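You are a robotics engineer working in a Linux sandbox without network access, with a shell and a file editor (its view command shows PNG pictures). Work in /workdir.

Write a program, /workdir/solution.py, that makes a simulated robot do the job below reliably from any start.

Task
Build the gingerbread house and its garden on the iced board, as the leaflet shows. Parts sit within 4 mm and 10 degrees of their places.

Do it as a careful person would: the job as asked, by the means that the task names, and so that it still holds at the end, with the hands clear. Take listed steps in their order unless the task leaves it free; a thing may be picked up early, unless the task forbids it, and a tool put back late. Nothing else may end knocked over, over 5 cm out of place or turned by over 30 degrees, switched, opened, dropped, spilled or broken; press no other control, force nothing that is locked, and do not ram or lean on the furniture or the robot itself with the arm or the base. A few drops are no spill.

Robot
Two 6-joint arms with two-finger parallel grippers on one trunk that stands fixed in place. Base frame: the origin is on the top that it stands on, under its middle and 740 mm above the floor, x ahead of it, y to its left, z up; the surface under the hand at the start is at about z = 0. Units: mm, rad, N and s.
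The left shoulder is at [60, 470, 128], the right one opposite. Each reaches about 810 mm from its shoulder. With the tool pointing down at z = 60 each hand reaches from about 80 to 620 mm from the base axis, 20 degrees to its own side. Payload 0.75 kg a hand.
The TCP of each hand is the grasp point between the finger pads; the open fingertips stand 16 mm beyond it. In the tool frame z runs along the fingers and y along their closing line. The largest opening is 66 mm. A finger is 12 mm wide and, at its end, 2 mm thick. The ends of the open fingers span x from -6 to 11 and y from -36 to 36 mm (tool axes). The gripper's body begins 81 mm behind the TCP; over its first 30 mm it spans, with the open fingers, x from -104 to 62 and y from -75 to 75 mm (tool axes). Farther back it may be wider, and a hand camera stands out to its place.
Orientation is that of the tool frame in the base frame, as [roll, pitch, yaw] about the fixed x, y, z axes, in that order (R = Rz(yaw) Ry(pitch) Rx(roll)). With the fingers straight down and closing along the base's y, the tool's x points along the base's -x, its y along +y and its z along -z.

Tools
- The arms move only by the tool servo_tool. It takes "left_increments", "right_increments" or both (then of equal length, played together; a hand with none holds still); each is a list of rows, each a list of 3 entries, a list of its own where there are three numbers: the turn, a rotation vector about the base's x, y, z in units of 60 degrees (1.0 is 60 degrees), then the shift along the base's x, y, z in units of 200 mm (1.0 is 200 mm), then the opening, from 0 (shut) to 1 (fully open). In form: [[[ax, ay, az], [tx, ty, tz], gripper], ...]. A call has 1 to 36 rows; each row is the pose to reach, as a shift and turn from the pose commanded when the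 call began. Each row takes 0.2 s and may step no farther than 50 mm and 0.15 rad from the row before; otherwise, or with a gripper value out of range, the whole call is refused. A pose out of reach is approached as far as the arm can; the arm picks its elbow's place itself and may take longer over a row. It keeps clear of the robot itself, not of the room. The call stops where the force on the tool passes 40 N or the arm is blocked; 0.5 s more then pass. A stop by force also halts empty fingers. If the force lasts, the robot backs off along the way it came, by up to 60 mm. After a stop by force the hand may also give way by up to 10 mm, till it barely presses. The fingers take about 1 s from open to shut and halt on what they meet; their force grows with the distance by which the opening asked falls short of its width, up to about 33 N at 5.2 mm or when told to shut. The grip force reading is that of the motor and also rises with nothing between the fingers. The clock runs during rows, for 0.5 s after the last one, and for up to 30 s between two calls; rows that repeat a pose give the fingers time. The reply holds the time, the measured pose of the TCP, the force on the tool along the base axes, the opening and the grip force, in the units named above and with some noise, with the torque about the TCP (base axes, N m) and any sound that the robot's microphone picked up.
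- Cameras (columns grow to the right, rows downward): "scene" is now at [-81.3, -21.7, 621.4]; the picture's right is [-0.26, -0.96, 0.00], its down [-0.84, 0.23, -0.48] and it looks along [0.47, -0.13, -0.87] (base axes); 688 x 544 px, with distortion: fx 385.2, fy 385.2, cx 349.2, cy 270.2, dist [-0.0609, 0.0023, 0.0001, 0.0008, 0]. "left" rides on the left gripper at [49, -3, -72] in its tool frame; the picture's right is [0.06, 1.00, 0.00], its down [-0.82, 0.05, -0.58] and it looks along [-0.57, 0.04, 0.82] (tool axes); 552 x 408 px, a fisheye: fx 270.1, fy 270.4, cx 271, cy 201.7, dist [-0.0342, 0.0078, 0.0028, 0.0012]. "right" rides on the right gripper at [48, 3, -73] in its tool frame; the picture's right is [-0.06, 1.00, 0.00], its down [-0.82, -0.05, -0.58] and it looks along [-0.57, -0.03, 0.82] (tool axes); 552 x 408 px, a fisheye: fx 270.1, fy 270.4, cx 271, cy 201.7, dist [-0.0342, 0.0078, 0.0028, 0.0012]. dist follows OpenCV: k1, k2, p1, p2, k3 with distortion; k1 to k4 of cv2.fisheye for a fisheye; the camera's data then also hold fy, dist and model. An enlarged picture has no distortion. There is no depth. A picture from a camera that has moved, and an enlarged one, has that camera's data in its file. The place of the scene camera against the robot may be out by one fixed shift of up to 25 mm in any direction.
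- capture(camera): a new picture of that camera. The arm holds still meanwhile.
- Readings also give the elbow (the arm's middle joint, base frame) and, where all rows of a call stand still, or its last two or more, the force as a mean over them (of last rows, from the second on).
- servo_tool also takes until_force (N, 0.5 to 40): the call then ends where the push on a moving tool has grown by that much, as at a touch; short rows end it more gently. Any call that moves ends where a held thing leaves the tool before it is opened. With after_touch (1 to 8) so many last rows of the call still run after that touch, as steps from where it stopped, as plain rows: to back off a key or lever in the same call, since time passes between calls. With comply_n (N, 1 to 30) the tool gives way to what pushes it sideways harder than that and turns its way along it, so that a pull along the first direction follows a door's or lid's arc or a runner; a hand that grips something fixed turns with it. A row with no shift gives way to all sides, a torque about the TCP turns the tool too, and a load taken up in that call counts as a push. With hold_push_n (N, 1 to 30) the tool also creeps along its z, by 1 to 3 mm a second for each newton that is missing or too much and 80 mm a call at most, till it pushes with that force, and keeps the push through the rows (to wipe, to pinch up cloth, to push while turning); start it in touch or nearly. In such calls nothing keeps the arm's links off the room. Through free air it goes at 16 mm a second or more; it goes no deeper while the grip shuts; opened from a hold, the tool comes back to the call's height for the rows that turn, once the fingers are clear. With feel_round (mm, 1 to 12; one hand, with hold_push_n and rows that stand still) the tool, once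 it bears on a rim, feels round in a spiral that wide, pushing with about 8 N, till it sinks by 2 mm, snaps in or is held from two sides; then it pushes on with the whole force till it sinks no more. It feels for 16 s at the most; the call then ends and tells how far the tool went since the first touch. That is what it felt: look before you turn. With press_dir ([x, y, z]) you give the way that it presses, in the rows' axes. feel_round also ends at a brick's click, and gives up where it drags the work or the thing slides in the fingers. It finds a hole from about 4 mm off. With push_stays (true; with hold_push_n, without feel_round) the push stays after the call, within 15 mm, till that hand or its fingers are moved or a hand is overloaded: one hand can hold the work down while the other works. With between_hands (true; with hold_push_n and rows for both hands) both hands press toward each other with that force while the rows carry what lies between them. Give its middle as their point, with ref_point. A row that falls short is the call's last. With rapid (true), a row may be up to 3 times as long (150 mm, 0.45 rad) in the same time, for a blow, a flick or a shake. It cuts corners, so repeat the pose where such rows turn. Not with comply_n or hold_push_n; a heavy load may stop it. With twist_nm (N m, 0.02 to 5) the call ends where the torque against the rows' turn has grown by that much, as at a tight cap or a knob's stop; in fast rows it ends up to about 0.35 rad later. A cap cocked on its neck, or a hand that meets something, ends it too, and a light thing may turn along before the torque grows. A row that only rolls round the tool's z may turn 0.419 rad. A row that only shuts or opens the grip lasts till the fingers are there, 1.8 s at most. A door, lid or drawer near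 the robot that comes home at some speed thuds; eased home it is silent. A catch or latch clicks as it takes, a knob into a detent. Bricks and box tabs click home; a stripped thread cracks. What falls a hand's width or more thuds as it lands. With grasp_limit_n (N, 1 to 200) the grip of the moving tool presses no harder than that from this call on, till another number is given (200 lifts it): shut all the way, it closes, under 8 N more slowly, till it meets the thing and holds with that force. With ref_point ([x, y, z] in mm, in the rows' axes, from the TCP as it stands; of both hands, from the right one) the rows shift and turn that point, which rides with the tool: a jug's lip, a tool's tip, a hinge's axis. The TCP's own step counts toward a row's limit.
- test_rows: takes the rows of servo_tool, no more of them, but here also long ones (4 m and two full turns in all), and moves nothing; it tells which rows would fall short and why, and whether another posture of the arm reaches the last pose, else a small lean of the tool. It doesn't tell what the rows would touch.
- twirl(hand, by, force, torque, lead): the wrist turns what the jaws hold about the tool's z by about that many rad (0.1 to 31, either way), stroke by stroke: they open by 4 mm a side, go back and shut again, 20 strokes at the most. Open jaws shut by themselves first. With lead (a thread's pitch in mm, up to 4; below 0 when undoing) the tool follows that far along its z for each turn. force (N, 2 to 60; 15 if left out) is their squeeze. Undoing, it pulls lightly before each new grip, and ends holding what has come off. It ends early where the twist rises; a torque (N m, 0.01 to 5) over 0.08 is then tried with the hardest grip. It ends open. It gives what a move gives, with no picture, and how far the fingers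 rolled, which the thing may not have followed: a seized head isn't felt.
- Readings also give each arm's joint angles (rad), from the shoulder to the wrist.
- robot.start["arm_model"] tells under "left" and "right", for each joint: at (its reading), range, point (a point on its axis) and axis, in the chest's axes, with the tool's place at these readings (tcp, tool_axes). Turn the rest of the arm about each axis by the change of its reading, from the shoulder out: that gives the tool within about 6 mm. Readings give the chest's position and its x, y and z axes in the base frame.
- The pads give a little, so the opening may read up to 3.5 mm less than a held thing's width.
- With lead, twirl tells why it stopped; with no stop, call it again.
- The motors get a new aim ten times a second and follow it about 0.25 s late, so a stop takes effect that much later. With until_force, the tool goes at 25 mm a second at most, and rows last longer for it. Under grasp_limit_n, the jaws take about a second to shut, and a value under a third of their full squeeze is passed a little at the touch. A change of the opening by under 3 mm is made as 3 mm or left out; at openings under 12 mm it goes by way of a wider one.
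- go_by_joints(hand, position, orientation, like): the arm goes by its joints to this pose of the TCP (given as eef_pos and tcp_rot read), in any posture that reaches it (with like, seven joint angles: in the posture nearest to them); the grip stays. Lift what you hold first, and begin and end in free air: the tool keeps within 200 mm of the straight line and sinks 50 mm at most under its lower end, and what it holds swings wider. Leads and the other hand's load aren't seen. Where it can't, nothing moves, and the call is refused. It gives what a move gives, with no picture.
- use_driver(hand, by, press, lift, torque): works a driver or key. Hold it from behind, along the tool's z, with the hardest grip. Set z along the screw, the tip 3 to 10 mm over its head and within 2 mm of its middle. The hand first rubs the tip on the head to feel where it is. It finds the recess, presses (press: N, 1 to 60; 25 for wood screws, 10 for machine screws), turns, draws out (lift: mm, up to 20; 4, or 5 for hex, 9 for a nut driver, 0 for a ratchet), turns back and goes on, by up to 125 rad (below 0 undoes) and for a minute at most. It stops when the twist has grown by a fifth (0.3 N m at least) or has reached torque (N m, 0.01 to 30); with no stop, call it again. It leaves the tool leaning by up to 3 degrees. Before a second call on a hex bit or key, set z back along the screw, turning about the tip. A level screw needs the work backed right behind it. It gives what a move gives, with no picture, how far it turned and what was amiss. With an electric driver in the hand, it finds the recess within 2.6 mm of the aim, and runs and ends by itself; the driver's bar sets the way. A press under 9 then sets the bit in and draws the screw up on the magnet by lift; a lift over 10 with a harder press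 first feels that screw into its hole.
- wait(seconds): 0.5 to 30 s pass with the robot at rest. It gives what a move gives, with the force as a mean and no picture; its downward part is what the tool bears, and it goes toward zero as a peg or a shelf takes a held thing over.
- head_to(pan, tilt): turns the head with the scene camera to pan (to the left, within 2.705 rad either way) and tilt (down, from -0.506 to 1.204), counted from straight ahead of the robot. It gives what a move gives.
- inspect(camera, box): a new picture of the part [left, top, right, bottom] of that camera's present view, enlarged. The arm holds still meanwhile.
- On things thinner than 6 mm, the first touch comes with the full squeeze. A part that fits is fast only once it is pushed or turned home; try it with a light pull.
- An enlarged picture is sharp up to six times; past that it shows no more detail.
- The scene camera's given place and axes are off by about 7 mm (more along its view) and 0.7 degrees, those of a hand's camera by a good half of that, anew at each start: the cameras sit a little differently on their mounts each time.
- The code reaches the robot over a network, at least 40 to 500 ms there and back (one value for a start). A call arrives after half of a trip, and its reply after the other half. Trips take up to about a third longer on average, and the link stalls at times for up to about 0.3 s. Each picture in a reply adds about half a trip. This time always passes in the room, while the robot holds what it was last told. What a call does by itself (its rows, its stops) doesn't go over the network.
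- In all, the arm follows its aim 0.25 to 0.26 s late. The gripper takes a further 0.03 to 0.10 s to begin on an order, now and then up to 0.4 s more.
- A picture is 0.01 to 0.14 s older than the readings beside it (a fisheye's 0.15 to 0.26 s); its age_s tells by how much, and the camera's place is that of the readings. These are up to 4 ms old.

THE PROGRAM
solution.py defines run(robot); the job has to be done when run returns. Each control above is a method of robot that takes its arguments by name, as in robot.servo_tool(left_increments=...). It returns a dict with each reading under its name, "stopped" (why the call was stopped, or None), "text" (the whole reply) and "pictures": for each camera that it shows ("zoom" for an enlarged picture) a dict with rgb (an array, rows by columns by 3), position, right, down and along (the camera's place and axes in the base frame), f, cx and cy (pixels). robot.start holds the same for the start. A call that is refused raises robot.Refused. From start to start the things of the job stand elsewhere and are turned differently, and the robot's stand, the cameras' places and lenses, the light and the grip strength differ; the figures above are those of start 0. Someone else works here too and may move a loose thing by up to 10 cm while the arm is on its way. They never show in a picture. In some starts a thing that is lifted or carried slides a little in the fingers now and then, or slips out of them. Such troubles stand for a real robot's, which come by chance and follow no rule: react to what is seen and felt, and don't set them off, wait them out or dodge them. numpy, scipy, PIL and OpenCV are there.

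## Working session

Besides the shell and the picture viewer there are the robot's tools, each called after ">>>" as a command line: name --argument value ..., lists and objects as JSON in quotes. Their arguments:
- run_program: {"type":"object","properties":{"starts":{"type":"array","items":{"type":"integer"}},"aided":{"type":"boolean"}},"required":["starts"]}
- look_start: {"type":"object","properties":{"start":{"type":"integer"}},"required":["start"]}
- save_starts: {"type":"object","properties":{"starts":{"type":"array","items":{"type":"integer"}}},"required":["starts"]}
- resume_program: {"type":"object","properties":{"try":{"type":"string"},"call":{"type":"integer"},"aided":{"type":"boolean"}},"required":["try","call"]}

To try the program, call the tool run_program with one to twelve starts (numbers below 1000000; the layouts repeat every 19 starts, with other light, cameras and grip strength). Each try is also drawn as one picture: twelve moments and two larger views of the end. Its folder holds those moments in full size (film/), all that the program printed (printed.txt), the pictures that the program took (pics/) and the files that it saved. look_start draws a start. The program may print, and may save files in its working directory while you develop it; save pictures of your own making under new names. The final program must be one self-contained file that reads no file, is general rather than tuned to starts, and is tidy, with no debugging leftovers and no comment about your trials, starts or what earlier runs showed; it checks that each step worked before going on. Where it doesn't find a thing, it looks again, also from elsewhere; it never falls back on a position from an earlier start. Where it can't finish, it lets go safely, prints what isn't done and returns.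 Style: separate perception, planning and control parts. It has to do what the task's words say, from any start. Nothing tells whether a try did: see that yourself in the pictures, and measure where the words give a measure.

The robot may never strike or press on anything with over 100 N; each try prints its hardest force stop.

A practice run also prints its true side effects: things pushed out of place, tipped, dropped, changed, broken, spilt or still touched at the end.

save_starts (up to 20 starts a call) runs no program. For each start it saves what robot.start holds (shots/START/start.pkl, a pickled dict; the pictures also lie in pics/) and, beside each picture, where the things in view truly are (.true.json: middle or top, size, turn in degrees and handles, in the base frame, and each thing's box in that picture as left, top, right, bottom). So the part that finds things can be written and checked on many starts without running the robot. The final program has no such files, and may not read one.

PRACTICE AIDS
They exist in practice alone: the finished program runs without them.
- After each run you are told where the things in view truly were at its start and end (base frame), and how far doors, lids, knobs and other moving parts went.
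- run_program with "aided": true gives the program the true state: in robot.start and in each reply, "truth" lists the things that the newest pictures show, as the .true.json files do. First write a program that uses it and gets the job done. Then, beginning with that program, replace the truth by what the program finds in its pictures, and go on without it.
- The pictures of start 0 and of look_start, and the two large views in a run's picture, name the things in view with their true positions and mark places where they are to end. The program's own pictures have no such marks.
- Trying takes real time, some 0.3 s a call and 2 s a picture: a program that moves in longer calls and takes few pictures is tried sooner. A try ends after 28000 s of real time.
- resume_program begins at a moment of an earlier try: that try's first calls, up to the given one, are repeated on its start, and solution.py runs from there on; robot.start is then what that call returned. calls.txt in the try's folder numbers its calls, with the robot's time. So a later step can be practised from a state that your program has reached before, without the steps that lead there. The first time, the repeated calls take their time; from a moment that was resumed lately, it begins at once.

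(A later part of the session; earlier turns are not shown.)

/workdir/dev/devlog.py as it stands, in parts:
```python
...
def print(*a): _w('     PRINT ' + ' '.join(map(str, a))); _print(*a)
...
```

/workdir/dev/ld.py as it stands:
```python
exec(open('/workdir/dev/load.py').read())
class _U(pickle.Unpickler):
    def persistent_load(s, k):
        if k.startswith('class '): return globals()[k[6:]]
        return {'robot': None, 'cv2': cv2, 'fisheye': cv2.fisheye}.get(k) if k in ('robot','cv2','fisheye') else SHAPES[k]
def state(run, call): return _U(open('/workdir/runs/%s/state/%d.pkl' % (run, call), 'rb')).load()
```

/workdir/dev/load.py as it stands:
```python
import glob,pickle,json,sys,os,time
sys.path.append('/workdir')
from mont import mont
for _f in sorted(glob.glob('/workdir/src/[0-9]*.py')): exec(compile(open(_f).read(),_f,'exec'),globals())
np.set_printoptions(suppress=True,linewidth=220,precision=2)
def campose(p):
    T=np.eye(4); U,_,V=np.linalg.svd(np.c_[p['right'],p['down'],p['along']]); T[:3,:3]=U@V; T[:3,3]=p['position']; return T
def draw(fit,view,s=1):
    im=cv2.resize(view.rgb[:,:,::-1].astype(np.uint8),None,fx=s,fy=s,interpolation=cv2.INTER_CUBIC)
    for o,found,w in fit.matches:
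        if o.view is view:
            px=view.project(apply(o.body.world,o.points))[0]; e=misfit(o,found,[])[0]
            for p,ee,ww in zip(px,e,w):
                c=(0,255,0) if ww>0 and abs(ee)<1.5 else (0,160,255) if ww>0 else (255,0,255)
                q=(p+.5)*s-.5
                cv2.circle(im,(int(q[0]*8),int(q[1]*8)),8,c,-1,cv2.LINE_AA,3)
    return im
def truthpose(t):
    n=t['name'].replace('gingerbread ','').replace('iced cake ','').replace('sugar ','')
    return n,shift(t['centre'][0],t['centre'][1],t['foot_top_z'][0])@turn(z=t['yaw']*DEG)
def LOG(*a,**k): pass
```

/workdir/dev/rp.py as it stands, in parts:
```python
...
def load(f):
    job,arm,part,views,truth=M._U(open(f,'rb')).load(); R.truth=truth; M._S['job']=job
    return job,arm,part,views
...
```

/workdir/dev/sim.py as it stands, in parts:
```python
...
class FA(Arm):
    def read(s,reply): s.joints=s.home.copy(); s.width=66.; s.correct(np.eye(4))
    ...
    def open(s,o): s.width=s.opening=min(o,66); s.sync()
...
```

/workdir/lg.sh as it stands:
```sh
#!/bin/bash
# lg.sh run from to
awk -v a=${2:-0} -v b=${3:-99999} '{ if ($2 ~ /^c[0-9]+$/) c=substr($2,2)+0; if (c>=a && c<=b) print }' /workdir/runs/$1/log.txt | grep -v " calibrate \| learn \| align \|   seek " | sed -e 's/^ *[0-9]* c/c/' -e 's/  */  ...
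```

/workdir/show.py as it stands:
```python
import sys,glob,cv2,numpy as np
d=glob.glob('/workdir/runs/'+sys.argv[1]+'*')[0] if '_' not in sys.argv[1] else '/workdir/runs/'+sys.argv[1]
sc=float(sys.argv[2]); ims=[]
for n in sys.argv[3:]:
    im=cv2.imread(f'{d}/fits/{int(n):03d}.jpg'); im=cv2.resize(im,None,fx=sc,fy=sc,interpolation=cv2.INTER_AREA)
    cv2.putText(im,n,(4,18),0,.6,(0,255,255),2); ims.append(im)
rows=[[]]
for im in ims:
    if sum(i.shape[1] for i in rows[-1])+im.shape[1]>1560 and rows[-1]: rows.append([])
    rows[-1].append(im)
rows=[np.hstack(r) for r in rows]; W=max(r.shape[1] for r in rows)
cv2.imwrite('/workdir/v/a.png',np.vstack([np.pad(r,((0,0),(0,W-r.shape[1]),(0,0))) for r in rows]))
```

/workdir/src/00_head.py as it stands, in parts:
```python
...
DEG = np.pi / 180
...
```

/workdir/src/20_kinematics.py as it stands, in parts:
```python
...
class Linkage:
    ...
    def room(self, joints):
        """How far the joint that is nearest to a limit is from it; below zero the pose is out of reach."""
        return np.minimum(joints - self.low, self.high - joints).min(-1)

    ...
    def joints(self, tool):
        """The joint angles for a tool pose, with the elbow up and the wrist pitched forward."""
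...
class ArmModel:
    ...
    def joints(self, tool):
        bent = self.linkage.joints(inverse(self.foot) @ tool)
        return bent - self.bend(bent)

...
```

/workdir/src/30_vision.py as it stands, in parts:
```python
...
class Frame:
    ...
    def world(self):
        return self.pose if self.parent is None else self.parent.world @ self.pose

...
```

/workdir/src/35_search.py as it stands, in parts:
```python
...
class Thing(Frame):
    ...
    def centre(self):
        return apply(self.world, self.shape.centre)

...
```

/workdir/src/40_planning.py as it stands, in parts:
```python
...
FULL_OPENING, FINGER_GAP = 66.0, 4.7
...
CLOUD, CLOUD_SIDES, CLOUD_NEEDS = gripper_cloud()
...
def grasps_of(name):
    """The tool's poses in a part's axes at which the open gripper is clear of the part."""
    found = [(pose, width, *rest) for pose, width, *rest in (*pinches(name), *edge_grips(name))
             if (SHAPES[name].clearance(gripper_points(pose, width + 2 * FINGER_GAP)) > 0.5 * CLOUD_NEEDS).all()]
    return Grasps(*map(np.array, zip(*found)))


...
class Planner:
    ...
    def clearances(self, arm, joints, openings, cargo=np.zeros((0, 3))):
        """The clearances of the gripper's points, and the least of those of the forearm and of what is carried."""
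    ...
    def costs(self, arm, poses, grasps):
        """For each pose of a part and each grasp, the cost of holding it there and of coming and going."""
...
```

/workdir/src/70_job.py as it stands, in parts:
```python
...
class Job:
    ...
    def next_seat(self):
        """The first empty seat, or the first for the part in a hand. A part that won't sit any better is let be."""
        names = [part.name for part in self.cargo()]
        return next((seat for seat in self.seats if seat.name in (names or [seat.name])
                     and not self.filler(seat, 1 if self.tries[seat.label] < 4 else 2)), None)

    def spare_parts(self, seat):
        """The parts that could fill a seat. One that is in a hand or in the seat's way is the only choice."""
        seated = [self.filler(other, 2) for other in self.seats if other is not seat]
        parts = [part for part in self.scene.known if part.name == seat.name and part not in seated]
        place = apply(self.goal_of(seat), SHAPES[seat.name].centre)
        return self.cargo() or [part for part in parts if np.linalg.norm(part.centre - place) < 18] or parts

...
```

View /workdir/v/a.png

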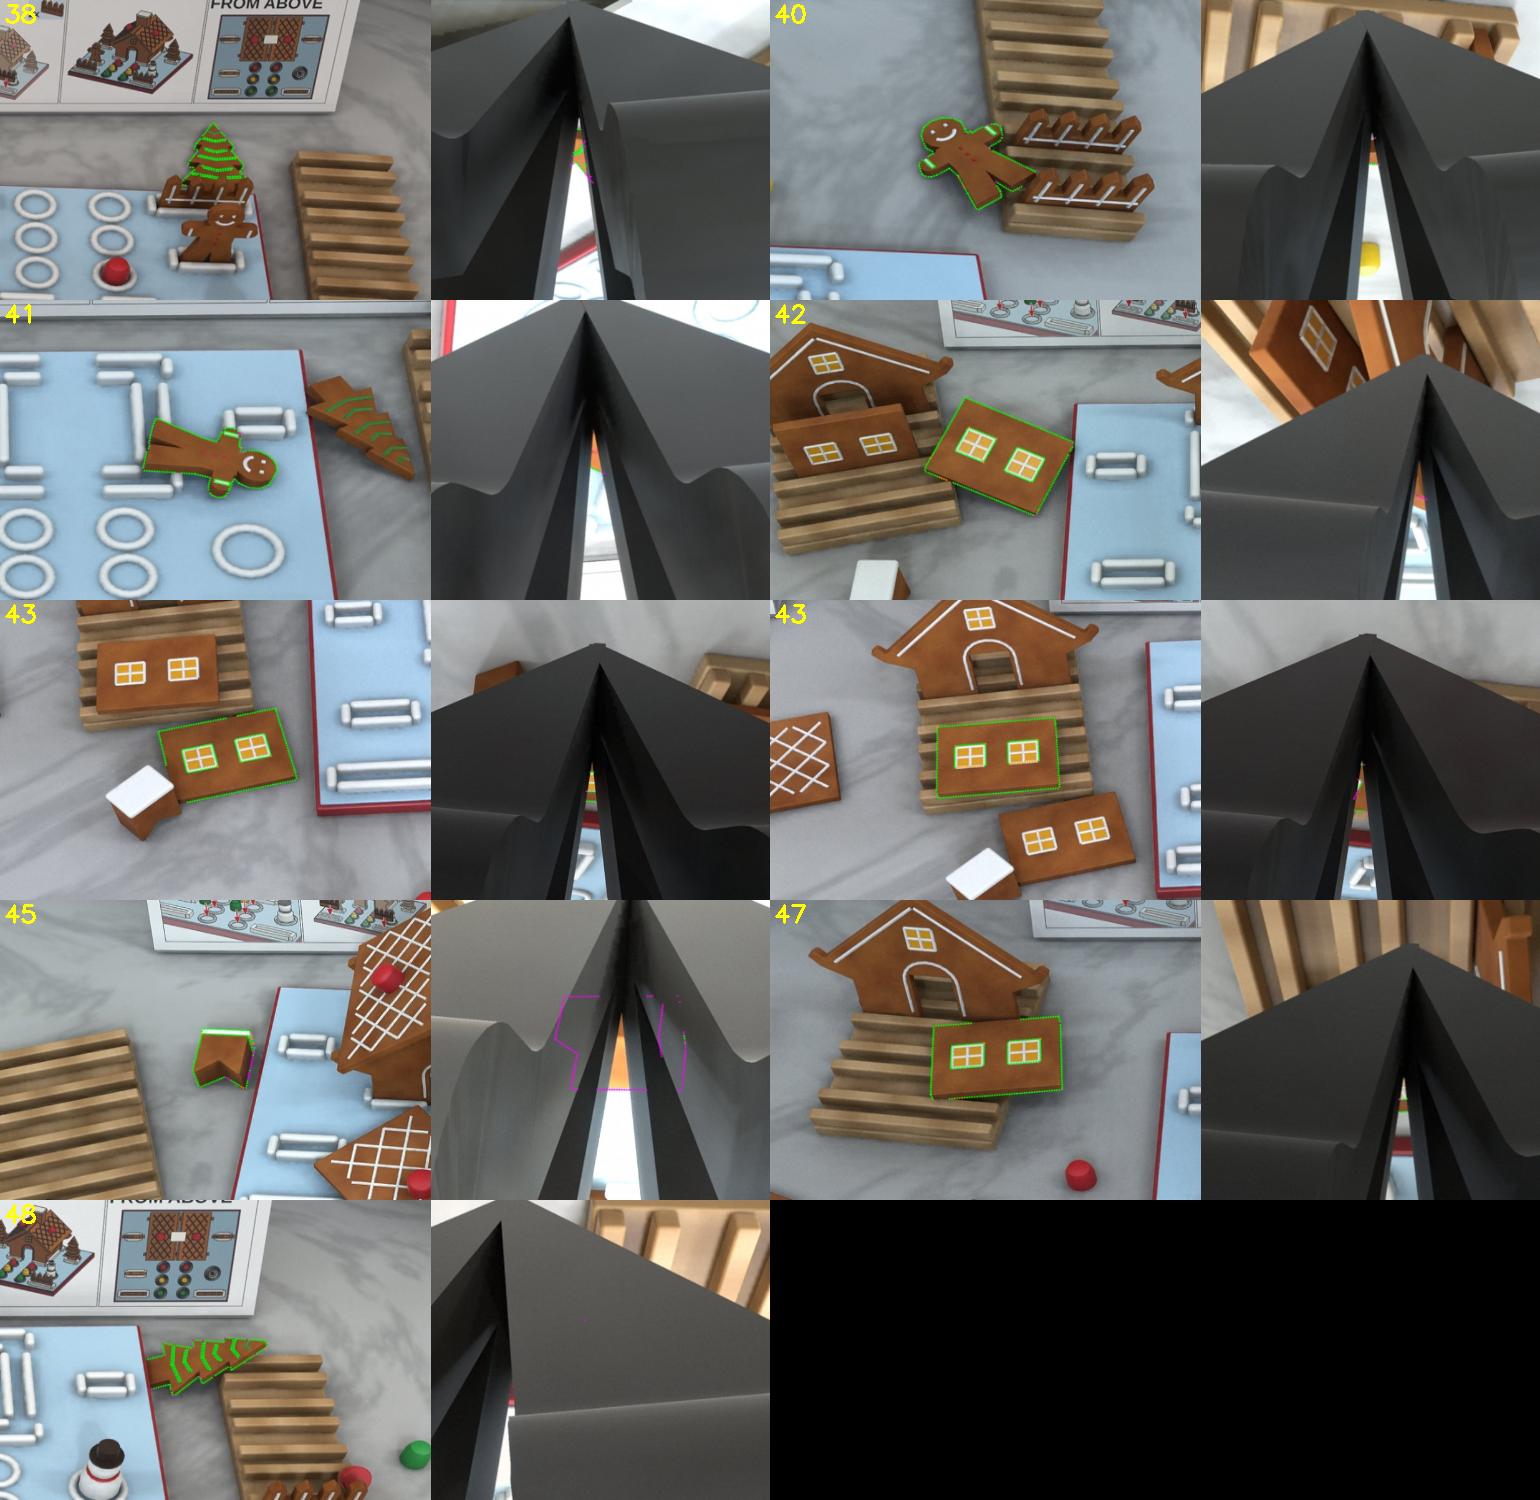

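```bash
cd /workdir && cat > dev/fe2.py <<'EOF'
exec(open('/workdir/dev/ld.py').read())
CASES=[(38,285),(40,237),(41,165),(42,158),(43,161),(45,258),(45,288),(47,383),(48,288)]
for s,c in CASES:
    job=state('024_start%d'%s,c); 
    job.tries={k:0 for k in job.tries}
    seat=job.next_seat()
    for part in job.spare_parts(seat):
        g=grasps_of(part.name); out=[]
        for cl in (1,0):
            if not cl: job.clutter=job.clutter*0
            planner=job.planner(without=part)
            for arm in job.arms:
                tools=part.world@g.poses; j=arm.model.joints(tools); ok=(arm.linkage.room(j)>0.02)&(-tools[:,2,2]>np.cos(80*DEG))
                if not ok.any(): out.append('-'); continue
                h,f=planner.clearances(arm,j[ok],g.widths[ok]+2*FINGER_GAP); lee=np.minimum((h/CLOUD_NEEDS).min(-1),f/10); b=lee.argmax()
                k=(h[b]/CLOUD_NEEDS).argmin()
                out.append('%s n%d lee %.2f %s z%d'%(arm.side[0],ok.sum(),lee[b],'edge' if g.costs[ok][b]>=3 else 'pinch',CLOUD[k,2]))
        print(s,c,seat.label,part.centre.round(),' | '.join(out))
EOF
python dev/fe2.py
```

```text
38 285 right tree [ 501. -241.    3.] - | r n12 lee 0.28 edge z16 | - | r n12 lee 0.28 edge z16
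40 237 man [ 373. -289.   11.] - | r n60 lee -0.71 edge z16 | - | r n60 lee -0.71 edge z16
41 165 man [ 412. -129.   21.] - | r n12 lee 1.03 edge z7 | - | r n12 lee 1.03 edge z7
42 158 right wall [414. 143.  15.] l n59 lee -0.96 edge z7 | r n2 lee -1.30 edge z16 | l n59 lee 1.09 edge z1 | r n2 lee 1.09 edge z1
43 161 left wall [311. 100.   4.] l n18 lee -8.93 edge z16 | r n6 lee -8.94 edge z16 | l n18 lee -8.93 edge z16 | r n6 lee -8.94 edge z16
43 161 left wall [369. 146.  22.] l n18 lee 0.27 edge z-57 | - | l n18 lee 0.27 edge z-57 | -
45 258 right roof [297.  44.  10.] l n172 lee -2.07 pinch z16 | r n128 lee -2.07 pinch z16 | l n172 lee -2.07 pinch z16 | r n128 lee -2.07 pinch z16
45 288 chimney [411. 182.  12.] l n16 lee -0.22 pinch z12 | - | l n16 lee -0.22 pinch z12 | -
47 383 right wall [407. 176.  21.] l n18 lee -25.45 edge z16 | - | l n18 lee -25.45 edge z16 | -
48 288 right tree [ 488. -195.   15.] - | r n118 lee 0.44 edge z-81 | - | r n118 lee 2.10 edge z-235
```

```bash
cd /workdir && cat dev/ed.py; cat dev/chk.py; ./lg.sh 024_start47 180 275 230
```

```text
def sub(f,a,b,n=1):
    f='/workdir/'+f; s=open(f).read(); assert s.count(a)>=1,(f,a); assert n==0 or s.count(a)==n,(f,a,s.count(a)); open(f,'w').write(s.replace(a,b))
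def cut(f,a,b,new):
    f='/workdir/'+f; s=open(f).read(); i=s.index(a); j=s.index(b,i) if b else len(s); open(f,'w').write(s[:i]+new+s[j:])
H,SH,KI,VI,SE,PL,EY,CO,JO=('src/%s.py'%n for n in '00_head 10_shapes 20_kinematics 30_vision 35_search 40_planning 55_eye 60_control 70_job'.split())
# chk.py <run glob>: errors of the last true poses against the seats, and a montage of the end pictures
import sys, glob, pickle, numpy as np, cv2, re
sys.path.insert(0, '/workdir')
src = ''.join(open(f).read() for f in sorted(glob.glob('/workdir/src/[0-9]*.py'))); exec(src)
ims = []
for run in sorted(glob.glob('/workdir/runs/' + sys.argv[1])):
    T = []
    try:
        f = open(run + '/truth.pkl', 'rb')
        while True: T.append(pickle.load(f))
    except (EOFError, FileNotFoundError): pass
    out = []
    for seat in leaflet_seats() if T else []:
        for n, things in T[::-1]:
            b = [t for t in things if 'board' in t['name']]
            if not b: continue
            B = shift(*b[0]['centre'][:2]) @ turn(z=b[0]['yaw'] * DEG)
            c = apply(B @ seat.pose, SHAPES[seat.name].centre)
            near = [t for t in things if t['name'].endswith(seat.name) and np.linalg.norm(t['centre'] - c) < 20]
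            if near:
                e = (near[0]['centre'] - c); out.append((np.linalg.norm(e - (0, 0, .7)), near[0]['tilt'], seat.label)); break
        else: out += [(99, 0, seat.label)] * ('yellow' not in seat.name and 'green' not in seat.name)
    if out: print(run.split('/')[-1], ' | '.join('%s %.1f' % (l, e) for e, t, l in sorted(out)[::-1][:4]), 'tilt', max(t for e, t, l in out if 'roof' not in l))
    im = cv2.imread(run + '/film.png'); 
    log = open(run + '/calls.txt').read()
    pics = sorted(glob.glob(run + '/pics/*_zoom.png'), key=lambda p: int(p.split('/')[-1].split('_')[0]))[-40:]
    def score(p):
        h = cv2.cvtColor(cv2.imread(p), cv2.COLOR_BGR2HSV); m = (h[..., 0] > 92) & (h[..., 0] < 115) & (h[..., 1] > 35) & (h[..., 2] > 110)
        edge = m[:4].any() or m[-4:].any() or m[:, :4].mean() > .02 or m[:, -4:].mean() > .02
        return (not edge) * (m.mean() > .06)
    p = next((p for p in pics[::-1] if score(p)), pics[-1]); im = cv2.imread(p); im = cv2.resize(im, (380, int(380 * im.shape[0] / im.shape[1])), interpolation=cv2.INTER_AREA)
    tile = np.zeros((400, 380, 3), np.uint8); tile[:min(400, len(im))] = im[:400]
    cv2.putText(tile, run.split('start')[-1] + ' ' + p.split('/')[-1][:3], (4, 18), 0, .6, (0, 255, 255), 2); ims.append(tile)
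ims += [ims[0] * 0] * (-len(ims) % 4)
cv2.imwrite('/workdir/v/a.png', np.vstack([np.hstack(ims[i:i + 4]) for i in range(0, len(ims), 4)]))
c180 examine snowman [59. -359. 0.] 0.62 0.10 #65 8/81
c180 step board
c184 locate yellow gumdrop True [-3. -0.6 -2.7 0.9 0.9 0.5] corr [0.6 -0.1 0.7 0.1 0.1 0.1] #66 55/55 | 35/35 57/59 76/82
c184 plan yellow gumdrop right top 0.00 [0.6 0.5 24.2 3.1 0.4 0.] 30
c188 locate yellow gumdrop True [0.2 0. 0. 0. -0.9 0.3] corr [0.4 0.1 0. -0. 0. 0.] #67 64/64 | 3/3 2/2 0/0
c192 locate yellow gumdrop True [0.1 0. 0. 0.2 -0.6 0.2] corr [0. 0. 0. 0. 0. 0.] #68 64/64 | 0/0 0/0 0/0
c194 settle right [1. -0. 1. 0.2 -0.3 -0.1]
c195 lowered yellow gumdrop [-2.1 -0.2 -1.7 0. 0.2 -0.1]
c196 lowered yellow gumdrop [1.1 -0. 1.4 -0.1 -0.3 -0.2]
c201 locate yellow gumdrop True [1.2 -0.9 0. -0. 0. 0.7] corr [0.5 0.9 0.1 -0.1 0.1 0.] #69 99/99 | 25/26 0/0 0/0
c201 placed yellow gumdrop [1.2 -0.9 0. -0. 0. 0.7]
c203 agreement yellow gumdrop 0.79 inf
c204 confirm yellow gumdrop True [0.1 0.1 -0. -0. 0. -0.1] #70 45/45
c205 examine snowman [12. -361. -0.] 0.68 0.15 #71 16/105
c206 examine snowman [13. 352. 0.] 0.69 0.17 #72 18/106
c207 examine snowman [209. -471. 0.] 0.48 0.04 #73 5/123
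c208 examine snowman [60. -360. 0.] 0.61 0.09 #74 7/78
c208 step board
c208 slide 0.43 right [0. 69. 32.3 2.2 2.2 -0.]
c212 board [0.2 -0.3 -0. -0.1 -0. 0.] corr [-0.2 0.1 0.2 -0. -0.1 -0.] #75 530/541 | 628/635
c213 settle right [-0.8 0.3 1.4 -0.4 0.1 -0.3]
c217 agreement board 0.64 inf
c218 confirm board True [0.9 -3.9 -0. 0.1 -0. 0.3] #76 742/745
c219 examine snowman [11. -361. 0.] 0.68 0.17 #77 18/107
c220 examine snowman [13. 352. 0.] 0.69 0.16 #78 17/106
c221 examine snowman [209. -471. 0.] 0.48 0.04 #79 5/125
c222 examine snowman [310. -189. 0.] 0.37 0.07 #80 7/94
c222 step window gable
c222 plan window gable left seat 0.27 [3.9 -0. 94.8 -3. -0. 0.8] 35
c223 confirm window gable True [-0.2 0.6 -0.1 0.4 0.1 0.] #81 348/352
c226 locate window gable True [1.7 -2. 0.2 -0.9 -0.2 0.3] corr [0.4 -0.2 1.5 0. -0.1 0.] #82 270/279 ERR [2. -0.1 -0.7] tilt 0/0
c227 settle left [0.8 1.2 0.6 -0. 0.2 -0.]
c228 gripped window gable 6.20 6.80 [1.4 1.4 1.4 -0. 0. 0.1]
c234 board [0.1 -0.1 0.1 0. -0. 0.] corr [-1.1 -0.2 0.3 0.1 -0.1 -0.] #83 655/668 | 647/938
c234 locate window gable True [-1.7 -0. -1.5 -0.1 -0.3 0.] corr [-1. -0.3 0.5 -0. -0.2 0.] #84 124/133 | 455/464 41/44 0/0 ERR [-0.1 -0.6 -0.6] tilt 1/1
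c238 board [-0. 0.2 0. 0. 0. 0.] corr [-1.4 -0. 0.5 0. -0.1 0.] #85 585/598 | 608/776
c238 locate window gable True [0.1 -0.5 -0.3 -0.3 -0.2 0.2] corr [-1.2 -0.2 0.5 -0. -0.2 0.1] #86 133/145 | 477/481 44/45 0/0 ERR [-1. -0.4 -0.8] tilt 0/1
c239 settle left [0.7 -0.3 -0.7 0.1 -0. -0.1]
c240 lowered window gable [-0.6 0.7 3.8 0.2 0.2 -0.]
 PRINT window gable: the window gable didn't go home
c244 examine snowman [11. -361. 0.] 0.68 0.15 #87 16/106
c245 examine snowman [14. 351. 0.] 0.69 0.15 #88 16/105
c246 examine snowman [209. -472. 0.] 0.48 0.07 #89 8/123
c247 examine snowman [60. -360. 0.] 0.61 0.09 #90 7/79
c247 step window gable
c251 locate window gable True [-0.7 -0.2 -0.2 -0.1 0.5 -0.] corr [-0.2 1.2 0.8 -0.1 0. 0.1] #91 115/124 | 518/529 65/67 35/37 ERR [-0.8 -2.7 -0.7] tilt 46/47
c251 plan window gable left seat 1.77 [6.7 -0.1 94.7 -3. 0. 0.8] 35
c255 board [0. -0.2 0. 0. -0. 0.] corr [-1.1 -0.3 0.6 0.1 -0.1 0.] #92 629/648 | 634/931
c255 locate window gable True [0.6 -0.1 0.3 -0.2 -0.4 0.] corr [-0.9 -0.4 0.5 -0. -0.2 0.1] #93 124/135 | 499/504 47/47 1/1 ERR [-0.6 -0.6 -0.1] tilt 0/1
c259 board [-0.1 0. -0.1 -0. 0. 0.] corr [-1.3 -0.3 0.5 0. -0.1 -0.] #94 598/612 | 606/774
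c259 locate window gable True [-0. 0.1 0. 0. -0. -0.] corr [-1.1 -0.4 0.4 -0.1 -0.2 0.1] #95 113/117 | 479/485 43/44 0/0 ERR [-0.5 0. 0.2] tilt 0/1
c260 settle left [0.3 -0.5 -1.4 0.1 -0. -0.1]
c261 lowered window gable [-1.3 -0.2 2.7 -0.4 0. -0.1]
c262 lowered window gable [-2.3 -2. 6.1 -0.6 0.3 -0.]
 PRINT window gable: the window gable didn't go home
c266 examine snowman [13. 352. 0.] 0.70 0.16 #96 17/106
c267 examine snowman [12. -361. -0.] 0.68 0.15 #97 16/105
c268 examine snowman [209. -472. 0.] 0.48 0.06 #98 7/120
c269 examine snowman [59. -359. 0.] 0.61 0.11 #99 9/79
c269 step window gable
c273 locate window gable True [-0.2 0.1 -0.1 0.2 0.2 -0.1] corr [-0.2 1.2 0.9 -0. 0. 0.1] #100 122/127 | 517/528 62/62 35/36 ERR [-0.7 -2.5 -0.6] tilt 46/47
c273 plan window gable left hand 3.19 [6.6 -0.1 94.6 -3. 0. 0.8] 35
```

```bash
cd /workdir && ./lg.sh 024_start47 573 700 230; tail -5 runs/024_start47/printed.txt; ls runs/024_start47
```

```text
c573 examine snowman [347. -188. 0.] 0.35 0.08 #232 6/71
c573 step board
c573 slide 0.03 left [-112.8 131. 20.8 2.1 2.1 0.2]
c577 board [0.2 -0.1 -0. 0. 0. -0.1] corr [-0.3 0.3 0.1 -0. -0. 0.1] #233 103/117 | 266/350
c578 settle left [0.2 -1.7 -0. -0.1 0. -0.2]
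c578 slide 0.15 right [112.6 135.3 21. 0.8 3. -0.3]
c582 board [0.1 -0.2 0. 0. -0. 0.1] corr [0.3 -0.5 0.9 0.1 0. -0.2] #234 198/225 | 270/326
c583 settle right [0.7 0.1 0.5 0.1 -0.1 -0.2]
c610 agreement board 0.63 inf
c611 confirm board True [3.3 4.3 0.3 -0.2 -0.2 0.5] #235 183/636 0/0 57/113 10/16
c612 examine snowman [11. -361. 0.] 0.68 0.15 #236 16/106
c613 examine snowman [13. 352. 0.] 0.69 0.16 #237 17/106
c614 examine snowman [156. -188. -0.] 0.55 0.14 #238 10/73
c615 examine snowman [359. 150. 0.] 0.46 0.10 #239 10/104
c616 agreement board 0.81 inf
c617 confirm board True [0.2 -0.5 0.3 -0.2 -0.1 -0.] #240 236/630 0/0 57/104 10/16
c617 agreement door gable 0.87 inf
c618 confirm door gable True [0.1 0.8 -0.1 -0.4 -0.2 -0.1] #241 141/159
c618 agreement roof 0.75 inf
c619 confirm roof True [0.1 0.6 -0.2 0.2 0.3 -0.2] #242 748/790
c619 agreement roof 0.73 inf
c620 confirm roof True [0.2 -0.1 -0.2 0.1 0.4 0.3] #243 695/741
c620 agreement chimney 0.95 inf
c621 confirm chimney True [-0.2 -0.4 0.1 0.2 -0.4 -0.] #244 83/87
c622 examine snowman [156. -188. 0.] 0.56 0.16 #245 13/79
c623 examine snowman [12. -361. -0.] 0.68 0.15 #246 16/105
c624 examine snowman [13. 352. 0.] 0.69 0.14 #247 15/106
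c625 examine snowman [359. 150. 0.] 0.45 0.10 #248 11/105
 PRINT The house and its garden are built.
 PRINT real 1689 s, robot calls 1437 s, cpu 172 s
right wall: the wall can't be brought there
GIVE UP right wall
left roof: the left arm was stopped: dropped for a test
The house and its garden are built.
real 1689 s, robot calls 1437 s, cpu 172 s
calls.txt
film
film.png
fits
log.txt
moves.pkl
pics
printed.txt
shots
solution.py
state
truth.pkl
```

```bash
cd /workdir && python show.py 024_start47 0.9 235 240 86 95; python - <<'EOF'
import pickle
T=[];f=open('/workdir/runs/024_start47/truth.pkl','rb')
try:
    while True:T.append(pickle.load(f))
except EOFError:pass
last={}
for n,ts in T:
    if n>560:
        for t in ts:
            if any(k in t['name'] for k in('board','gable','wall','roof','chimney')):
                v=(tuple(round(x) for x in t['centre']),t['yaw'],t['tilt'])
                if last.get(t['name'])!=v: print(n,t['name'],t['centre'],t['yaw'],t['tilt'])
                last[t['name']]=v
EOF
```

```text
561 iced cake board [325.0, -50.0, 11.0] -91.0 0
561 window gable [417.0, -51.0, 66.0] 89.0 0
561 door gable [330.0, -50.0, 66.0] 89.0 0
561 gingerbread wall [374.0, -7.0, 44.0] 180.0 0
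561 gingerbread wall [409.0, 181.0, 23.0] -84.0 90
561 gingerbread roof [374.0, -10.0, 98.0] 89.0 40
561 gingerbread roof [374.0, -90.0, 98.0] 89.0 40
561 gingerbread chimney [373.0, -50.0, 135.0] -91.0 0
562 gingerbread wall [374.0, -7.0, 44.0] 180.0 0
562 gingerbread wall [409.0, 181.0, 23.0] -84.0 90
562 gingerbread roof [374.0, -10.0, 98.0] 89.0 40
562 gingerbread roof [374.0, -90.0, 98.0] 89.0 40
563 gingerbread wall [374.0, -7.0, 44.0] 180.0 0
563 gingerbread wall [409.0, 181.0, 23.0] -84.0 90
563 gingerbread roof [374.0, -10.0, 98.0] 89.0 40
563 gingerbread roof [374.0, -90.0, 98.0] 89.0 40
564 gingerbread wall [374.0, -7.0, 44.0] 180.0 0
564 gingerbread wall [409.0, 181.0, 23.0] -84.0 90
564 gingerbread roof [374.0, -10.0, 98.0] 89.0 40
564 gingerbread roof [374.0, -90.0, 98.0] 89.0 40
565 gingerbread wall [374.0, -7.0, 44.0] 180.0 0
565 gingerbread wall [409.0, 181.0, 23.0] -84.0 90
565 gingerbread roof [374.0, -10.0, 98.0] 89.0 40
565 gingerbread roof [374.0, -90.0, 98.0] 89.0 40
566 gingerbread wall [374.0, -7.0, 44.0] 180.0 0
566 gingerbread wall [409.0, 181.0, 23.0] -84.0 90
566 gingerbread roof [374.0, -10.0, 98.0] 89.0 40
566 gingerbread roof [374.0, -90.0, 98.0] 89.0 40
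567 gingerbread wall [374.0, -7.0, 44.0] 180.0 0
567 gingerbread wall [409.0, 181.0, 23.0] -84.0 90
567 gingerbread roof [374.0, -10.0, 98.0] 89.0 40
567 gingerbread roof [374.0, -90.0, 98.0] 89.0 40
568 gingerbread wall [374.0, -7.0, 44.0] 180.0 0
568 gingerbread wall [409.0, 181.0, 23.0] -84.0 90
568 gingerbread roof [374.0, -10.0, 98.0] 89.0 40
568 gingerbread roof [374.0, -90.0, 98.0] 89.0 40
569 gingerbread wall [374.0, -7.0, 44.0] 180.0 0
569 gingerbread wall [409.0, 181.0, 23.0] -84.0 90
569 gingerbread roof [374.0, -10.0, 98.0] 89.0 40
569 gingerbread roof [374.0, -90.0, 98.0] 89.0 40
570 gingerbread wall [374.0, -7.0, 44.0] 180.0 0
570 gingerbread wall [409.0, 181.0, 23.0] -84.0 90
570 gingerbread roof [374.0, -10.0, 98.0] 89.0 40
570 gingerbread roof [374.0, -90.0, 98.0] 89.0 40
571 gingerbread wall [374.0, -7.0, 44.0] 180.0 0
571 gingerbread wall [409.0, 181.0, 23.0] -84.0 90
571 gingerbread roof [374.0, -10.0, 98.0] 89.0 40
571 gingerbread roof [374.0, -90.0, 98.0] 89.0 40
572 gingerbread wall [374.0, -7.0, 44.0] 180.0 0
572 gingerbread wall [409.0, 181.0, 23.0] -84.0 90
572 gingerbread roof [374.0, -10.0, 98.0] 89.0 40
572 gingerbread roof [374.0, -90.0, 98.0] 89.0 40
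573 gingerbread wall [374.0, -7.0, 44.0] 180.0 0
573 gingerbread wall [409.0, 181.0, 23.0] -84.0 90
573 gingerbread roof [374.0, -10.0, 98.0] 89.0 40
573 gingerbread roof [374.0, -90.0, 98.0] 89.0 40
574 gingerbread wall [374.0, -7.0, 44.0] 180.0 0
574 gingerbread wall [409.0, 181.0, 23.0] -84.0 90
574 gingerbread roof [374.0, -10.0, 98.0] 89.0 40
574 gingerbread roof [374.0, -90.0, 98.0] 89.0 40
575 gingerbread wall [374.0, -7.0, 44.0] 180.0 0
575 gingerbread wall [409.0, 181.0, 23.0] -84.0 90
575 gingerbread roof [374.0, -10.0, 98.0] 89.0 40
575 gingerbread roof [374.0, -90.0, 98.0] 89.0 40
576 gingerbread wall [374.0, -7.0, 44.0] 180.0 0
576 gingerbread wall [409.0, 181.0, 23.0] -84.0 90
576 gingerbread roof [374.0, -10.0, 98.0] 89.0 40
576 gingerbread roof [374.0, -90.0, 98.0] 89.0 40
577 gingerbread wall [374.0, -7.0, 44.0] 180.0 0
577 gingerbread wall [409.0, 181.0, 23.0] -84.0 90
577 gingerbread roof [374.0, -10.0, 98.0] 89.0 40
577 gingerbread roof [374.0, -90.0, 98.0] 89.0 40
578 gingerbread wall [374.0, -7.0, 44.0] 180.0 0
578 gingerbread wall [409.0, 181.0, 23.0] -84.0 90
578 gingerbread roof [374.0, -10.0, 98.0] 89.0 40
578 gingerbread roof [374.0, -90.0, 98.0] 89.0 40
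579 gingerbread wall [374.0, -7.0, 44.0] 180.0 0
579 gingerbread wall [409.0, 181.0, 23.0] -84.0 90
579 gingerbread roof [374.0, -10.0, 98.0] 89.0 40
579 gingerbread roof [374.0, -90.0, 98.0] 89.0 40
580 gingerbread wall [374.0, -7.0, 44.0] 180.0 0
580 gingerbread wall [409.0, 181.0, 23.0] -84.0 90
580 gingerbread roof [374.0, -10.0, 98.0] 89.0 40
580 gingerbread roof [374.0, -90.0, 98.0] 89.0 40
581 gingerbread wall [374.0, -7.0, 44.0] 180.0 0
581 gingerbread wall [409.0, 181.0, 23.0] -84.0 90
581 gingerbread roof [374.0, -10.0, 98.0] 89.0 40
581 gingerbread roof [374.0, -90.0, 98.0] 89.0 40
582 gingerbread wall [374.0, -7.0, 44.0] 180.0 0
582 gingerbread wall [409.0, 181.0, 23.0] -84.0 90
582 gingerbread roof [374.0, -10.0, 98.0] 89.0 40
582 gingerbread roof [374.0, -90.0, 98.0] 89.0 40
583 gingerbread wall [374.0, -7.0, 44.0] 180.0 0
583 gingerbread wall [409.0, 181.0, 23.0] -84.0 90
583 gingerbread roof [374.0, -10.0, 98.0] 89.0 40
583 gingerbread roof [374.0, -90.0, 98.0] 89.0 40
584 gingerbread wall [374.0, -7.0, 44.0] 180.0 0
584 gingerbread wall [409.0, 181.0, 23.0] -84.0 90
584 gingerbread roof [374.0, -10.0, 98.0] 89.0 40
584 gingerbread roof [374.0, -90.0, 98.0] 89.0 40
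585 gingerbread wall [374.0, -7.0, 44.0] 180.0 0
585 gingerbread wall [409.0, 181.0, 23.0] -84.0 90
585 gingerbread roof [374.0, -10.0, 98.0] 89.0 40
585 gingerbread roof [374.0, -90.0, 98.0] 89.0 40
586 iced cake board [322.0, -50.0, 11.0] -90.0 0
586 window gable [415.0, -49.0, 66.0] 90.0 0
586 door gable [328.0, -49.0, 66.0] 90.0 0
586 gingerbread wall [371.0, -6.0, 44.0] -180.0 0
586 gingerbread wall [409.0, 181.0, 23.0] -84.0 90
586 gingerbread roof [372.0, -10.0, 98.0] 90.0 40
586 gingerbread roof [372.0, -89.0, 98.0] 90.0 40
586 gingerbread chimney [371.0, -49.0, 135.0] -90.0 0
587 iced cake board [319.0, -50.0, 11.0] -90.0 0
587 window gable [412.0, -50.0, 66.0] 90.0 0
587 door gable [325.0, -50.0, 66.0] 90.0 0
587 gingerbread wall [368.0, -6.0, 44.0] 180.0 0
587 gingerbread wall [409.0, 181.0, 23.0] -84.0 90
587 gingerbread roof [369.0, -10.0, 98.0] 90.0 40
587 gingerbread roof [369.0, -89.0, 98.0] 90.0 40
587 gingerbread chimney [368.0, -50.0, 135.0] -90.0 0
588 iced cake board [316.0, -51.0, 11.0] -89.0 0
588 window gable [408.0, -50.0, 66.0] 90.0 0
588 door gable [322.0, -50.0, 66.0] 90.0 0
588 gingerbread wall [364.0, -6.0, 44.0] -179.0 0
588 gingerbread wall [409.0, 181.0, 23.0] -84.0 90
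588 gingerbread roof [365.0, -10.0, 98.0] 90.0 40
588 gingerbread roof [366.0, -90.0, 98.0] 90.0 40
588 gingerbread chimney [365.0, -50.0, 135.0] -90.0 0
589 iced cake board [308.0, -51.0, 11.0] -91.0 0
589 window gable [402.0, -52.0, 66.0] 89.0 0
589 door gable [315.0, -51.0, 66.0] 89.0 0
589 gingerbread wall [358.0, -8.0, 44.0] 179.0 0
589 gingerbread wall [409.0, 181.0, 23.0] -84.0 90
589 gingerbread roof [359.0, -12.0, 98.0] 89.0 40
589 gingerbread roof [358.0, -91.0, 98.0] 89.0 40
589 gingerbread chimney [358.0, -51.0, 135.0] -91.0 0
590 iced cake board [303.0, -52.0, 11.0] -89.0 0
590 window gable [397.0, -51.0, 66.0] 90.0 0
590 door gable [310.0, -51.0, 66.0] 90.0 0
590 gingerbread wall [352.0, -8.0, 44.0] -179.0 0
590 gingerbread wall [409.0, 181.0, 23.0] -84.0 90
590 gingerbread roof [353.0, -12.0, 98.0] 90.0 40
590 gingerbread roof [354.0, -91.0, 98.0] 90.0 40
590 gingerbread chimney [353.0, -51.0, 135.0] -90.0 0
591 iced cake board [298.0, -52.0, 11.0] -90.0 0
591 window gable [391.0, -52.0, 66.0] 90.0 0
591 door gable [304.0, -52.0, 66.0] 90.0 0
591 gingerbread wall [348.0, -8.0, 44.0] -180.0 0
591 gingerbread wall [409.0, 181.0, 23.0] -84.0 90
591 gingerbread roof [349.0, -12.0, 98.0] 90.0 40
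591 gingerbread roof [349.0, -91.0, 98.0] 90.0 40
591 gingerbread chimney [348.0, -52.0, 135.0] -90.0 0
592 iced cake board [293.0, -52.0, 11.0] -89.0 0
592 window gable [386.0, -51.0, 66.0] 91.0 0
592 door gable [299.0, -52.0, 66.0] 91.0 0
592 gingerbread wall [342.0, -8.0, 44.0] -179.0 0
592 gingerbread wall [409.0, 181.0, 23.0] -84.0 90
592 gingerbread roof [343.0, -12.0, 98.0] 91.0 40
592 gingerbread roof [344.0, -91.0, 98.0] 91.0 40
592 gingerbread chimney [343.0, -51.0, 135.0] -89.0 0
593 iced cake board [287.0, -52.0, 11.0] -90.0 0
593 window gable [381.0, -52.0, 66.0] 90.0 0
593 door gable [293.0, -52.0, 66.0] 90.0 0
593 gingerbread wall [337.0, -8.0, 44.0] 180.0 0
593 gingerbread wall [409.0, 181.0, 23.0] -84.0 90
593 gingerbread roof [338.0, -12.0, 98.0] 90.0 40
593 gingerbread roof [338.0, -91.0, 98.0] 90.0 40
593 gingerbread chimney [337.0, -52.0, 135.0] -90.0 0
594 iced cake board [282.0, -52.0, 11.0] -89.0 0
594 window gable [376.0, -51.0, 66.0] 90.0 0
594 door gable [289.0, -52.0, 66.0] 91.0 0
594 gingerbread wall [332.0, -8.0, 44.0] -179.0 0
594 gingerbread wall [409.0, 181.0, 23.0] -84.0 90
594 gingerbread roof [333.0, -12.0, 98.0] 91.0 40
594 gingerbread roof [334.0, -91.0, 98.0] 91.0 40
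594 gingerbread chimney [333.0, -51.0, 135.0] -89.0 0
595 iced cake board [275.0, -52.0, 11.0] -90.0 0
595 window gable [370.0, -52.0, 66.0] 90.0 0
595 door gable [283.0, -52.0, 66.0] 90.0 0
595 gingerbread wall [327.0, -9.0, 44.0] 180.0 0
595 gingerbread wall [409.0, 181.0, 23.0] -84.0 90
595 gingerbread roof [327.0, -12.0, 98.0] 90.0 40
595 gingerbread roof [327.0, -91.0, 98.0] 90.0 40
595 gingerbread chimney [326.0, -52.0, 135.0] -90.0 0
596 iced cake board [271.0, -53.0, 11.0] -89.0 0
596 window gable [365.0, -51.0, 66.0] 90.0 0
596 door gable [278.0, -52.0, 66.0] 90.0 0
596 gingerbread wall [322.0, -9.0, 44.0] -179.0 0
596 gingerbread wall [409.0, 181.0, 23.0] -84.0 90
596 gingerbread roof [322.0, -12.0, 98.0] 90.0 40
596 gingerbread roof [323.0, -91.0, 98.0] 90.0 40
596 gingerbread chimney [322.0, -52.0, 135.0] -90.0 0
597 iced cake board [265.0, -53.0, 11.0] -90.0 0
597 window gable [359.0, -53.0, 66.0] 90.0 0
597 door gable [272.0, -52.0, 66.0] 90.0 0
597 gingerbread wall [316.0, -10.0, 44.0] 180.0 0
597 gingerbread wall [409.0, 181.0, 23.0] -84.0 90
597 gingerbread roof [317.0, -13.0, 98.0] 90.0 40
597 gingerbread roof [316.0, -92.0, 98.0] 90.0 40
597 gingerbread chimney [315.0, -52.0, 135.0] -90.0 0
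598 iced cake board [260.0, -53.0, 11.0] -89.0 0
598 window gable [355.0, -51.0, 66.0] 91.0 0
598 door gable [267.0, -52.0, 66.0] 91.0 0
598 gingerbread wall [311.0, -9.0, 44.0] -179.0 0
598 gingerbread wall [409.0, 181.0, 23.0] -84.0 90
598 gingerbread roof [312.0, -12.0, 98.0] 91.0 40
598 gingerbread roof [313.0, -92.0, 98.0] 91.0 40
598 gingerbread chimney [311.0, -52.0, 135.0] -89.0 0
599 iced cake board [254.0, -53.0, 11.0] -90.0 0
599 window gable [349.0, -52.0, 66.0] 89.0 0
599 door gable [261.0, -52.0, 66.0] 90.0 0
599 gingerbread wall [306.0, -10.0, 44.0] 180.0 0
599 gingerbread wall [409.0, 181.0, 23.0] -84.0 90
599 gingerbread roof [306.0, -12.0, 98.0] 89.0 40
599 gingerbread roof [306.0, -92.0, 98.0] 89.0 40
599 gingerbread chimney [305.0, -52.0, 135.0] -91.0 0
600 iced cake board [249.0, -53.0, 11.0] -89.0 0
600 window gable [344.0, -51.0, 66.0] 90.0 0
600 door gable [256.0, -52.0, 66.0] 90.0 0
600 gingerbread wall [301.0, -9.0, 44.0] -179.0 0
600 gingerbread wall [409.0, 181.0, 23.0] -84.0 90
600 gingerbread roof [301.0, -12.0, 98.0] 90.0 40
600 gingerbread roof [301.0, -91.0, 98.0] 90.0 40
600 gingerbread chimney [300.0, -52.0, 135.0] -90.0 0
601 iced cake board [242.0, -53.0, 11.0] -90.0 0
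601 window gable [337.0, -52.0, 66.0] 90.0 0
601 door gable [250.0, -52.0, 66.0] 90.0 0
601 gingerbread wall [295.0, -10.0, 44.0] 180.0 0
601 gingerbread wall [409.0, 181.0, 23.0] -84.0 90
601 gingerbread roof [295.0, -12.0, 98.0] 90.0 40
601 gingerbread roof [295.0, -91.0, 98.0] 90.0 40
601 gingerbread chimney [294.0, -52.0, 135.0] -90.0 0
602 iced cake board [237.0, -53.0, 11.0] -89.0 0
602 window gable [332.0, -51.0, 66.0] 91.0 0
602 door gable [245.0, -52.0, 66.0] 91.0 0
602 gingerbread wall [290.0, -10.0, 44.0] -179.0 0
602 gingerbread wall [409.0, 181.0, 23.0] -84.0 90
602 gingerbread roof [290.0, -12.0, 98.0] 91.0 40
602 gingerbread roof [291.0, -91.0, 98.0] 91.0 40
602 gingerbread chimney [289.0, -52.0, 135.0] -89.0 0
603 iced cake board [232.0, -53.0, 11.0] -90.0 0
603 window gable [327.0, -52.0, 66.0] 90.0 0
603 door gable [240.0, -52.0, 66.0] 90.0 0
603 gingerbread wall [285.0, -10.0, 44.0] -180.0 0
603 gingerbread wall [409.0, 181.0, 23.0] -84.0 90
603 gingerbread roof [285.0, -13.0, 98.0] 90.0 40
603 gingerbread roof [285.0, -92.0, 98.0] 90.0 40
603 gingerbread chimney [284.0, -52.0, 135.0] -90.0 0
604 iced cake board [228.0, -54.0, 11.0] -89.0 0
604 window gable [323.0, -51.0, 66.0] 91.0 0
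604 door gable [235.0, -52.0, 66.0] 91.0 0
604 gingerbread wall [281.0, -10.0, 44.0] -179.0 0
604 gingerbread wall [409.0, 181.0, 23.0] -84.0 90
604 gingerbread roof [280.0, -12.0, 98.0] 91.0 40
604 gingerbread roof [281.0, -91.0, 98.0] 91.0 40
604 gingerbread chimney [280.0, -52.0, 135.0] -89.0 0
605 iced cake board [221.0, -53.0, 11.0] -90.0 0
605 window gable [316.0, -52.0, 66.0] 90.0 0
605 door gable [229.0, -52.0, 66.0] 90.0 0
605 gingerbread wall [275.0, -10.0, 44.0] 180.0 0
605 gingerbread wall [409.0, 181.0, 23.0] -84.0 90
605 gingerbread roof [274.0, -12.0, 98.0] 90.0 40
605 gingerbread roof [274.0, -92.0, 98.0] 90.0 40
605 gingerbread chimney [274.0, -52.0, 135.0] -90.0 0
606 door gable [228.0, -52.0, 66.0] 90.0 0
606 gingerbread wall [275.0, -10.0, 44.0] 180.0 0
606 gingerbread wall [409.0, 181.0, 23.0] -84.0 90
606 gingerbread roof [274.0, -12.0, 98.0] 90.0 40
606 gingerbread roof [274.0, -91.0, 98.0] 90.0 40
606 gingerbread chimney [273.0, -52.0, 135.0] -90.0 0
607 gingerbread wall [274.0, -10.0, 44.0] 180.0 0
607 gingerbread wall [409.0, 181.0, 23.0] -84.0 90
607 gingerbread roof [274.0, -12.0, 98.0] 90.0 40
607 gingerbread roof [274.0, -91.0, 98.0] 90.0 40
608 gingerbread wall [274.0, -10.0, 44.0] 180.0 0
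608 gingerbread wall [409.0, 181.0, 23.0] -84.0 90
608 gingerbread roof [274.0, -12.0, 98.0] 90.0 40
608 gingerbread roof [274.0, -91.0, 98.0] 90.0 40
609 gingerbread wall [274.0, -10.0, 44.0] 180.0 0
609 gingerbread wall [409.0, 181.0, 23.0] -84.0 90
609 gingerbread roof [274.0, -12.0, 98.0] 90.0 40
609 gingerbread roof [274.0, -91.0, 98.0] 90.0 40
610 gingerbread wall [274.0, -10.0, 44.0] 180.0 0
610 gingerbread wall [409.0, 181.0, 23.0] -84.0 90
610 gingerbread roof [274.0, -12.0, 98.0] 90.0 40
610 gingerbread roof [274.0, -91.0, 98.0] 90.0 40
611 gingerbread wall [274.0, -10.0, 44.0] 180.0 0
611 gingerbread wall [409.0, 181.0, 23.0] -84.0 90
611 gingerbread roof [274.0, -12.0, 98.0] 90.0 40
611 gingerbread roof [274.0, -91.0, 98.0] 90.0 40
612 gingerbread wall [274.0, -10.0, 44.0] 180.0 0
612 gingerbread wall [409.0, 181.0, 23.0] -84.0 90
612 gingerbread roof [274.0, -12.0, 98.0] 90.0 40
612 gingerbread roof [274.0, -91.0, 98.0] 90.0 40
613 gingerbread wall [274.0, -10.0, 44.0] 180.0 0
613 gingerbread wall [409.0, 181.0, 23.0] -84.0 90
613 gingerbread roof [274.0, -12.0, 98.0] 90.0 40
613 gingerbread roof [274.0, -91.0, 98.0] 90.0 40
614 gingerbread wall [274.0, -10.0, 44.0] 180.0 0
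614 gingerbread wall [409.0, 181.0, 23.0] -84.0 90
614 gingerbread roof [274.0, -12.0, 98.0] 90.0 40
614 gingerbread roof [274.0, -91.0, 98.0] 90.0 40
615 gingerbread wall [274.0, -10.0, 44.0] 180.0 0
615 gingerbread wall [409.0, 181.0, 23.0] -84.0 90
615 gingerbread roof [274.0, -12.0, 98.0] 90.0 40
615 gingerbread roof [274.0, -91.0, 98.0] 90.0 40
616 gingerbread wall [274.0, -10.0, 44.0] 180.0 0
616 gingerbread wall [409.0, 181.0, 23.0] -84.0 90
616 gingerbread roof [274.0, -12.0, 98.0] 90.0 40
616 gingerbread roof [274.0, -91.0, 98.0] 90.0 40
617 gingerbread wall [274.0, -10.0, 44.0] 180.0 0
617 gingerbread wall [409.0, 181.0, 23.0] -84.0 90
617 gingerbread roof [274.0, -12.0, 98.0] 90.0 40
617 gingerbread roof [274.0, -91.0, 98.0] 90.0 40
618 gingerbread wall [274.0, -10.0, 44.0] 180.0 0
618 gingerbread wall [409.0, 181.0, 23.0] -84.0 90
618 gingerbread roof [274.0, -12.0, 98.0] 90.0 40
618 gingerbread roof [274.0, -91.0, 98.0] 90.0 40
619 gingerbread wall [274.0, -10.0, 44.0] 180.0 0
619 gingerbread wall [409.0, 181.0, 23.0] -84.0 90
619 gingerbread roof [274.0, -12.0, 98.0] 90.0 40
619 gingerbread roof [274.0, -91.0, 98.0] 90.0 40
620 gingerbread wall [274.0, -10.0, 44.0] 180.0 0
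620 gingerbread wall [409.0, 181.0, 23.0] -84.0 90
620 gingerbread roof [274.0, -12.0, 98.0] 90.0 40
620 gingerbread roof [274.0, -91.0, 98.0] 90.0 40
621 gingerbread wall [274.0, -10.0, 44.0] 180.0 0
621 gingerbread wall [409.0, 181.0, 23.0] -84.0 90
621 gingerbread roof [274.0, -12.0, 98.0] 90.0 40
621 gingerbread roof [274.0, -91.0, 98.0] 90.0 40
622 gingerbread wall [274.0, -10.0, 44.0] 180.0 0
622 gingerbread wall [409.0, 181.0, 23.0] -84.0 90
622 gingerbread roof [274.0, -12.0, 98.0] 90.0 40
622 gingerbread roof [274.0, -91.0, 98.0] 90.0 40
623 gingerbread wall [274.0, -10.0, 44.0] 180.0 0
623 gingerbread wall [409.0, 181.0, 23.0] -84.0 90
623 gingerbread roof [274.0, -12.0, 98.0] 90.0 40
623 gingerbread roof [274.0, -91.0, 98.0] 90.0 40
624 gingerbread wall [274.0, -10.0, 44.0] 180.0 0
624 gingerbread wall [409.0, 181.0, 23.0] -84.0 90
624 gingerbread roof [274.0, -12.0, 98.0] 90.0 40
624 gingerbread roof [274.0, -91.0, 98.0] 90.0 40
625 gingerbread wall [274.0, -10.0, 44.0] 180.0 0
625 gingerbread wall [409.0, 181.0, 23.0] -84.0 90
625 gingerbread roof [274.0, -12.0, 98.0] 90.0 40
625 gingerbread roof [274.0, -91.0, 98.0] 90.0 40
```

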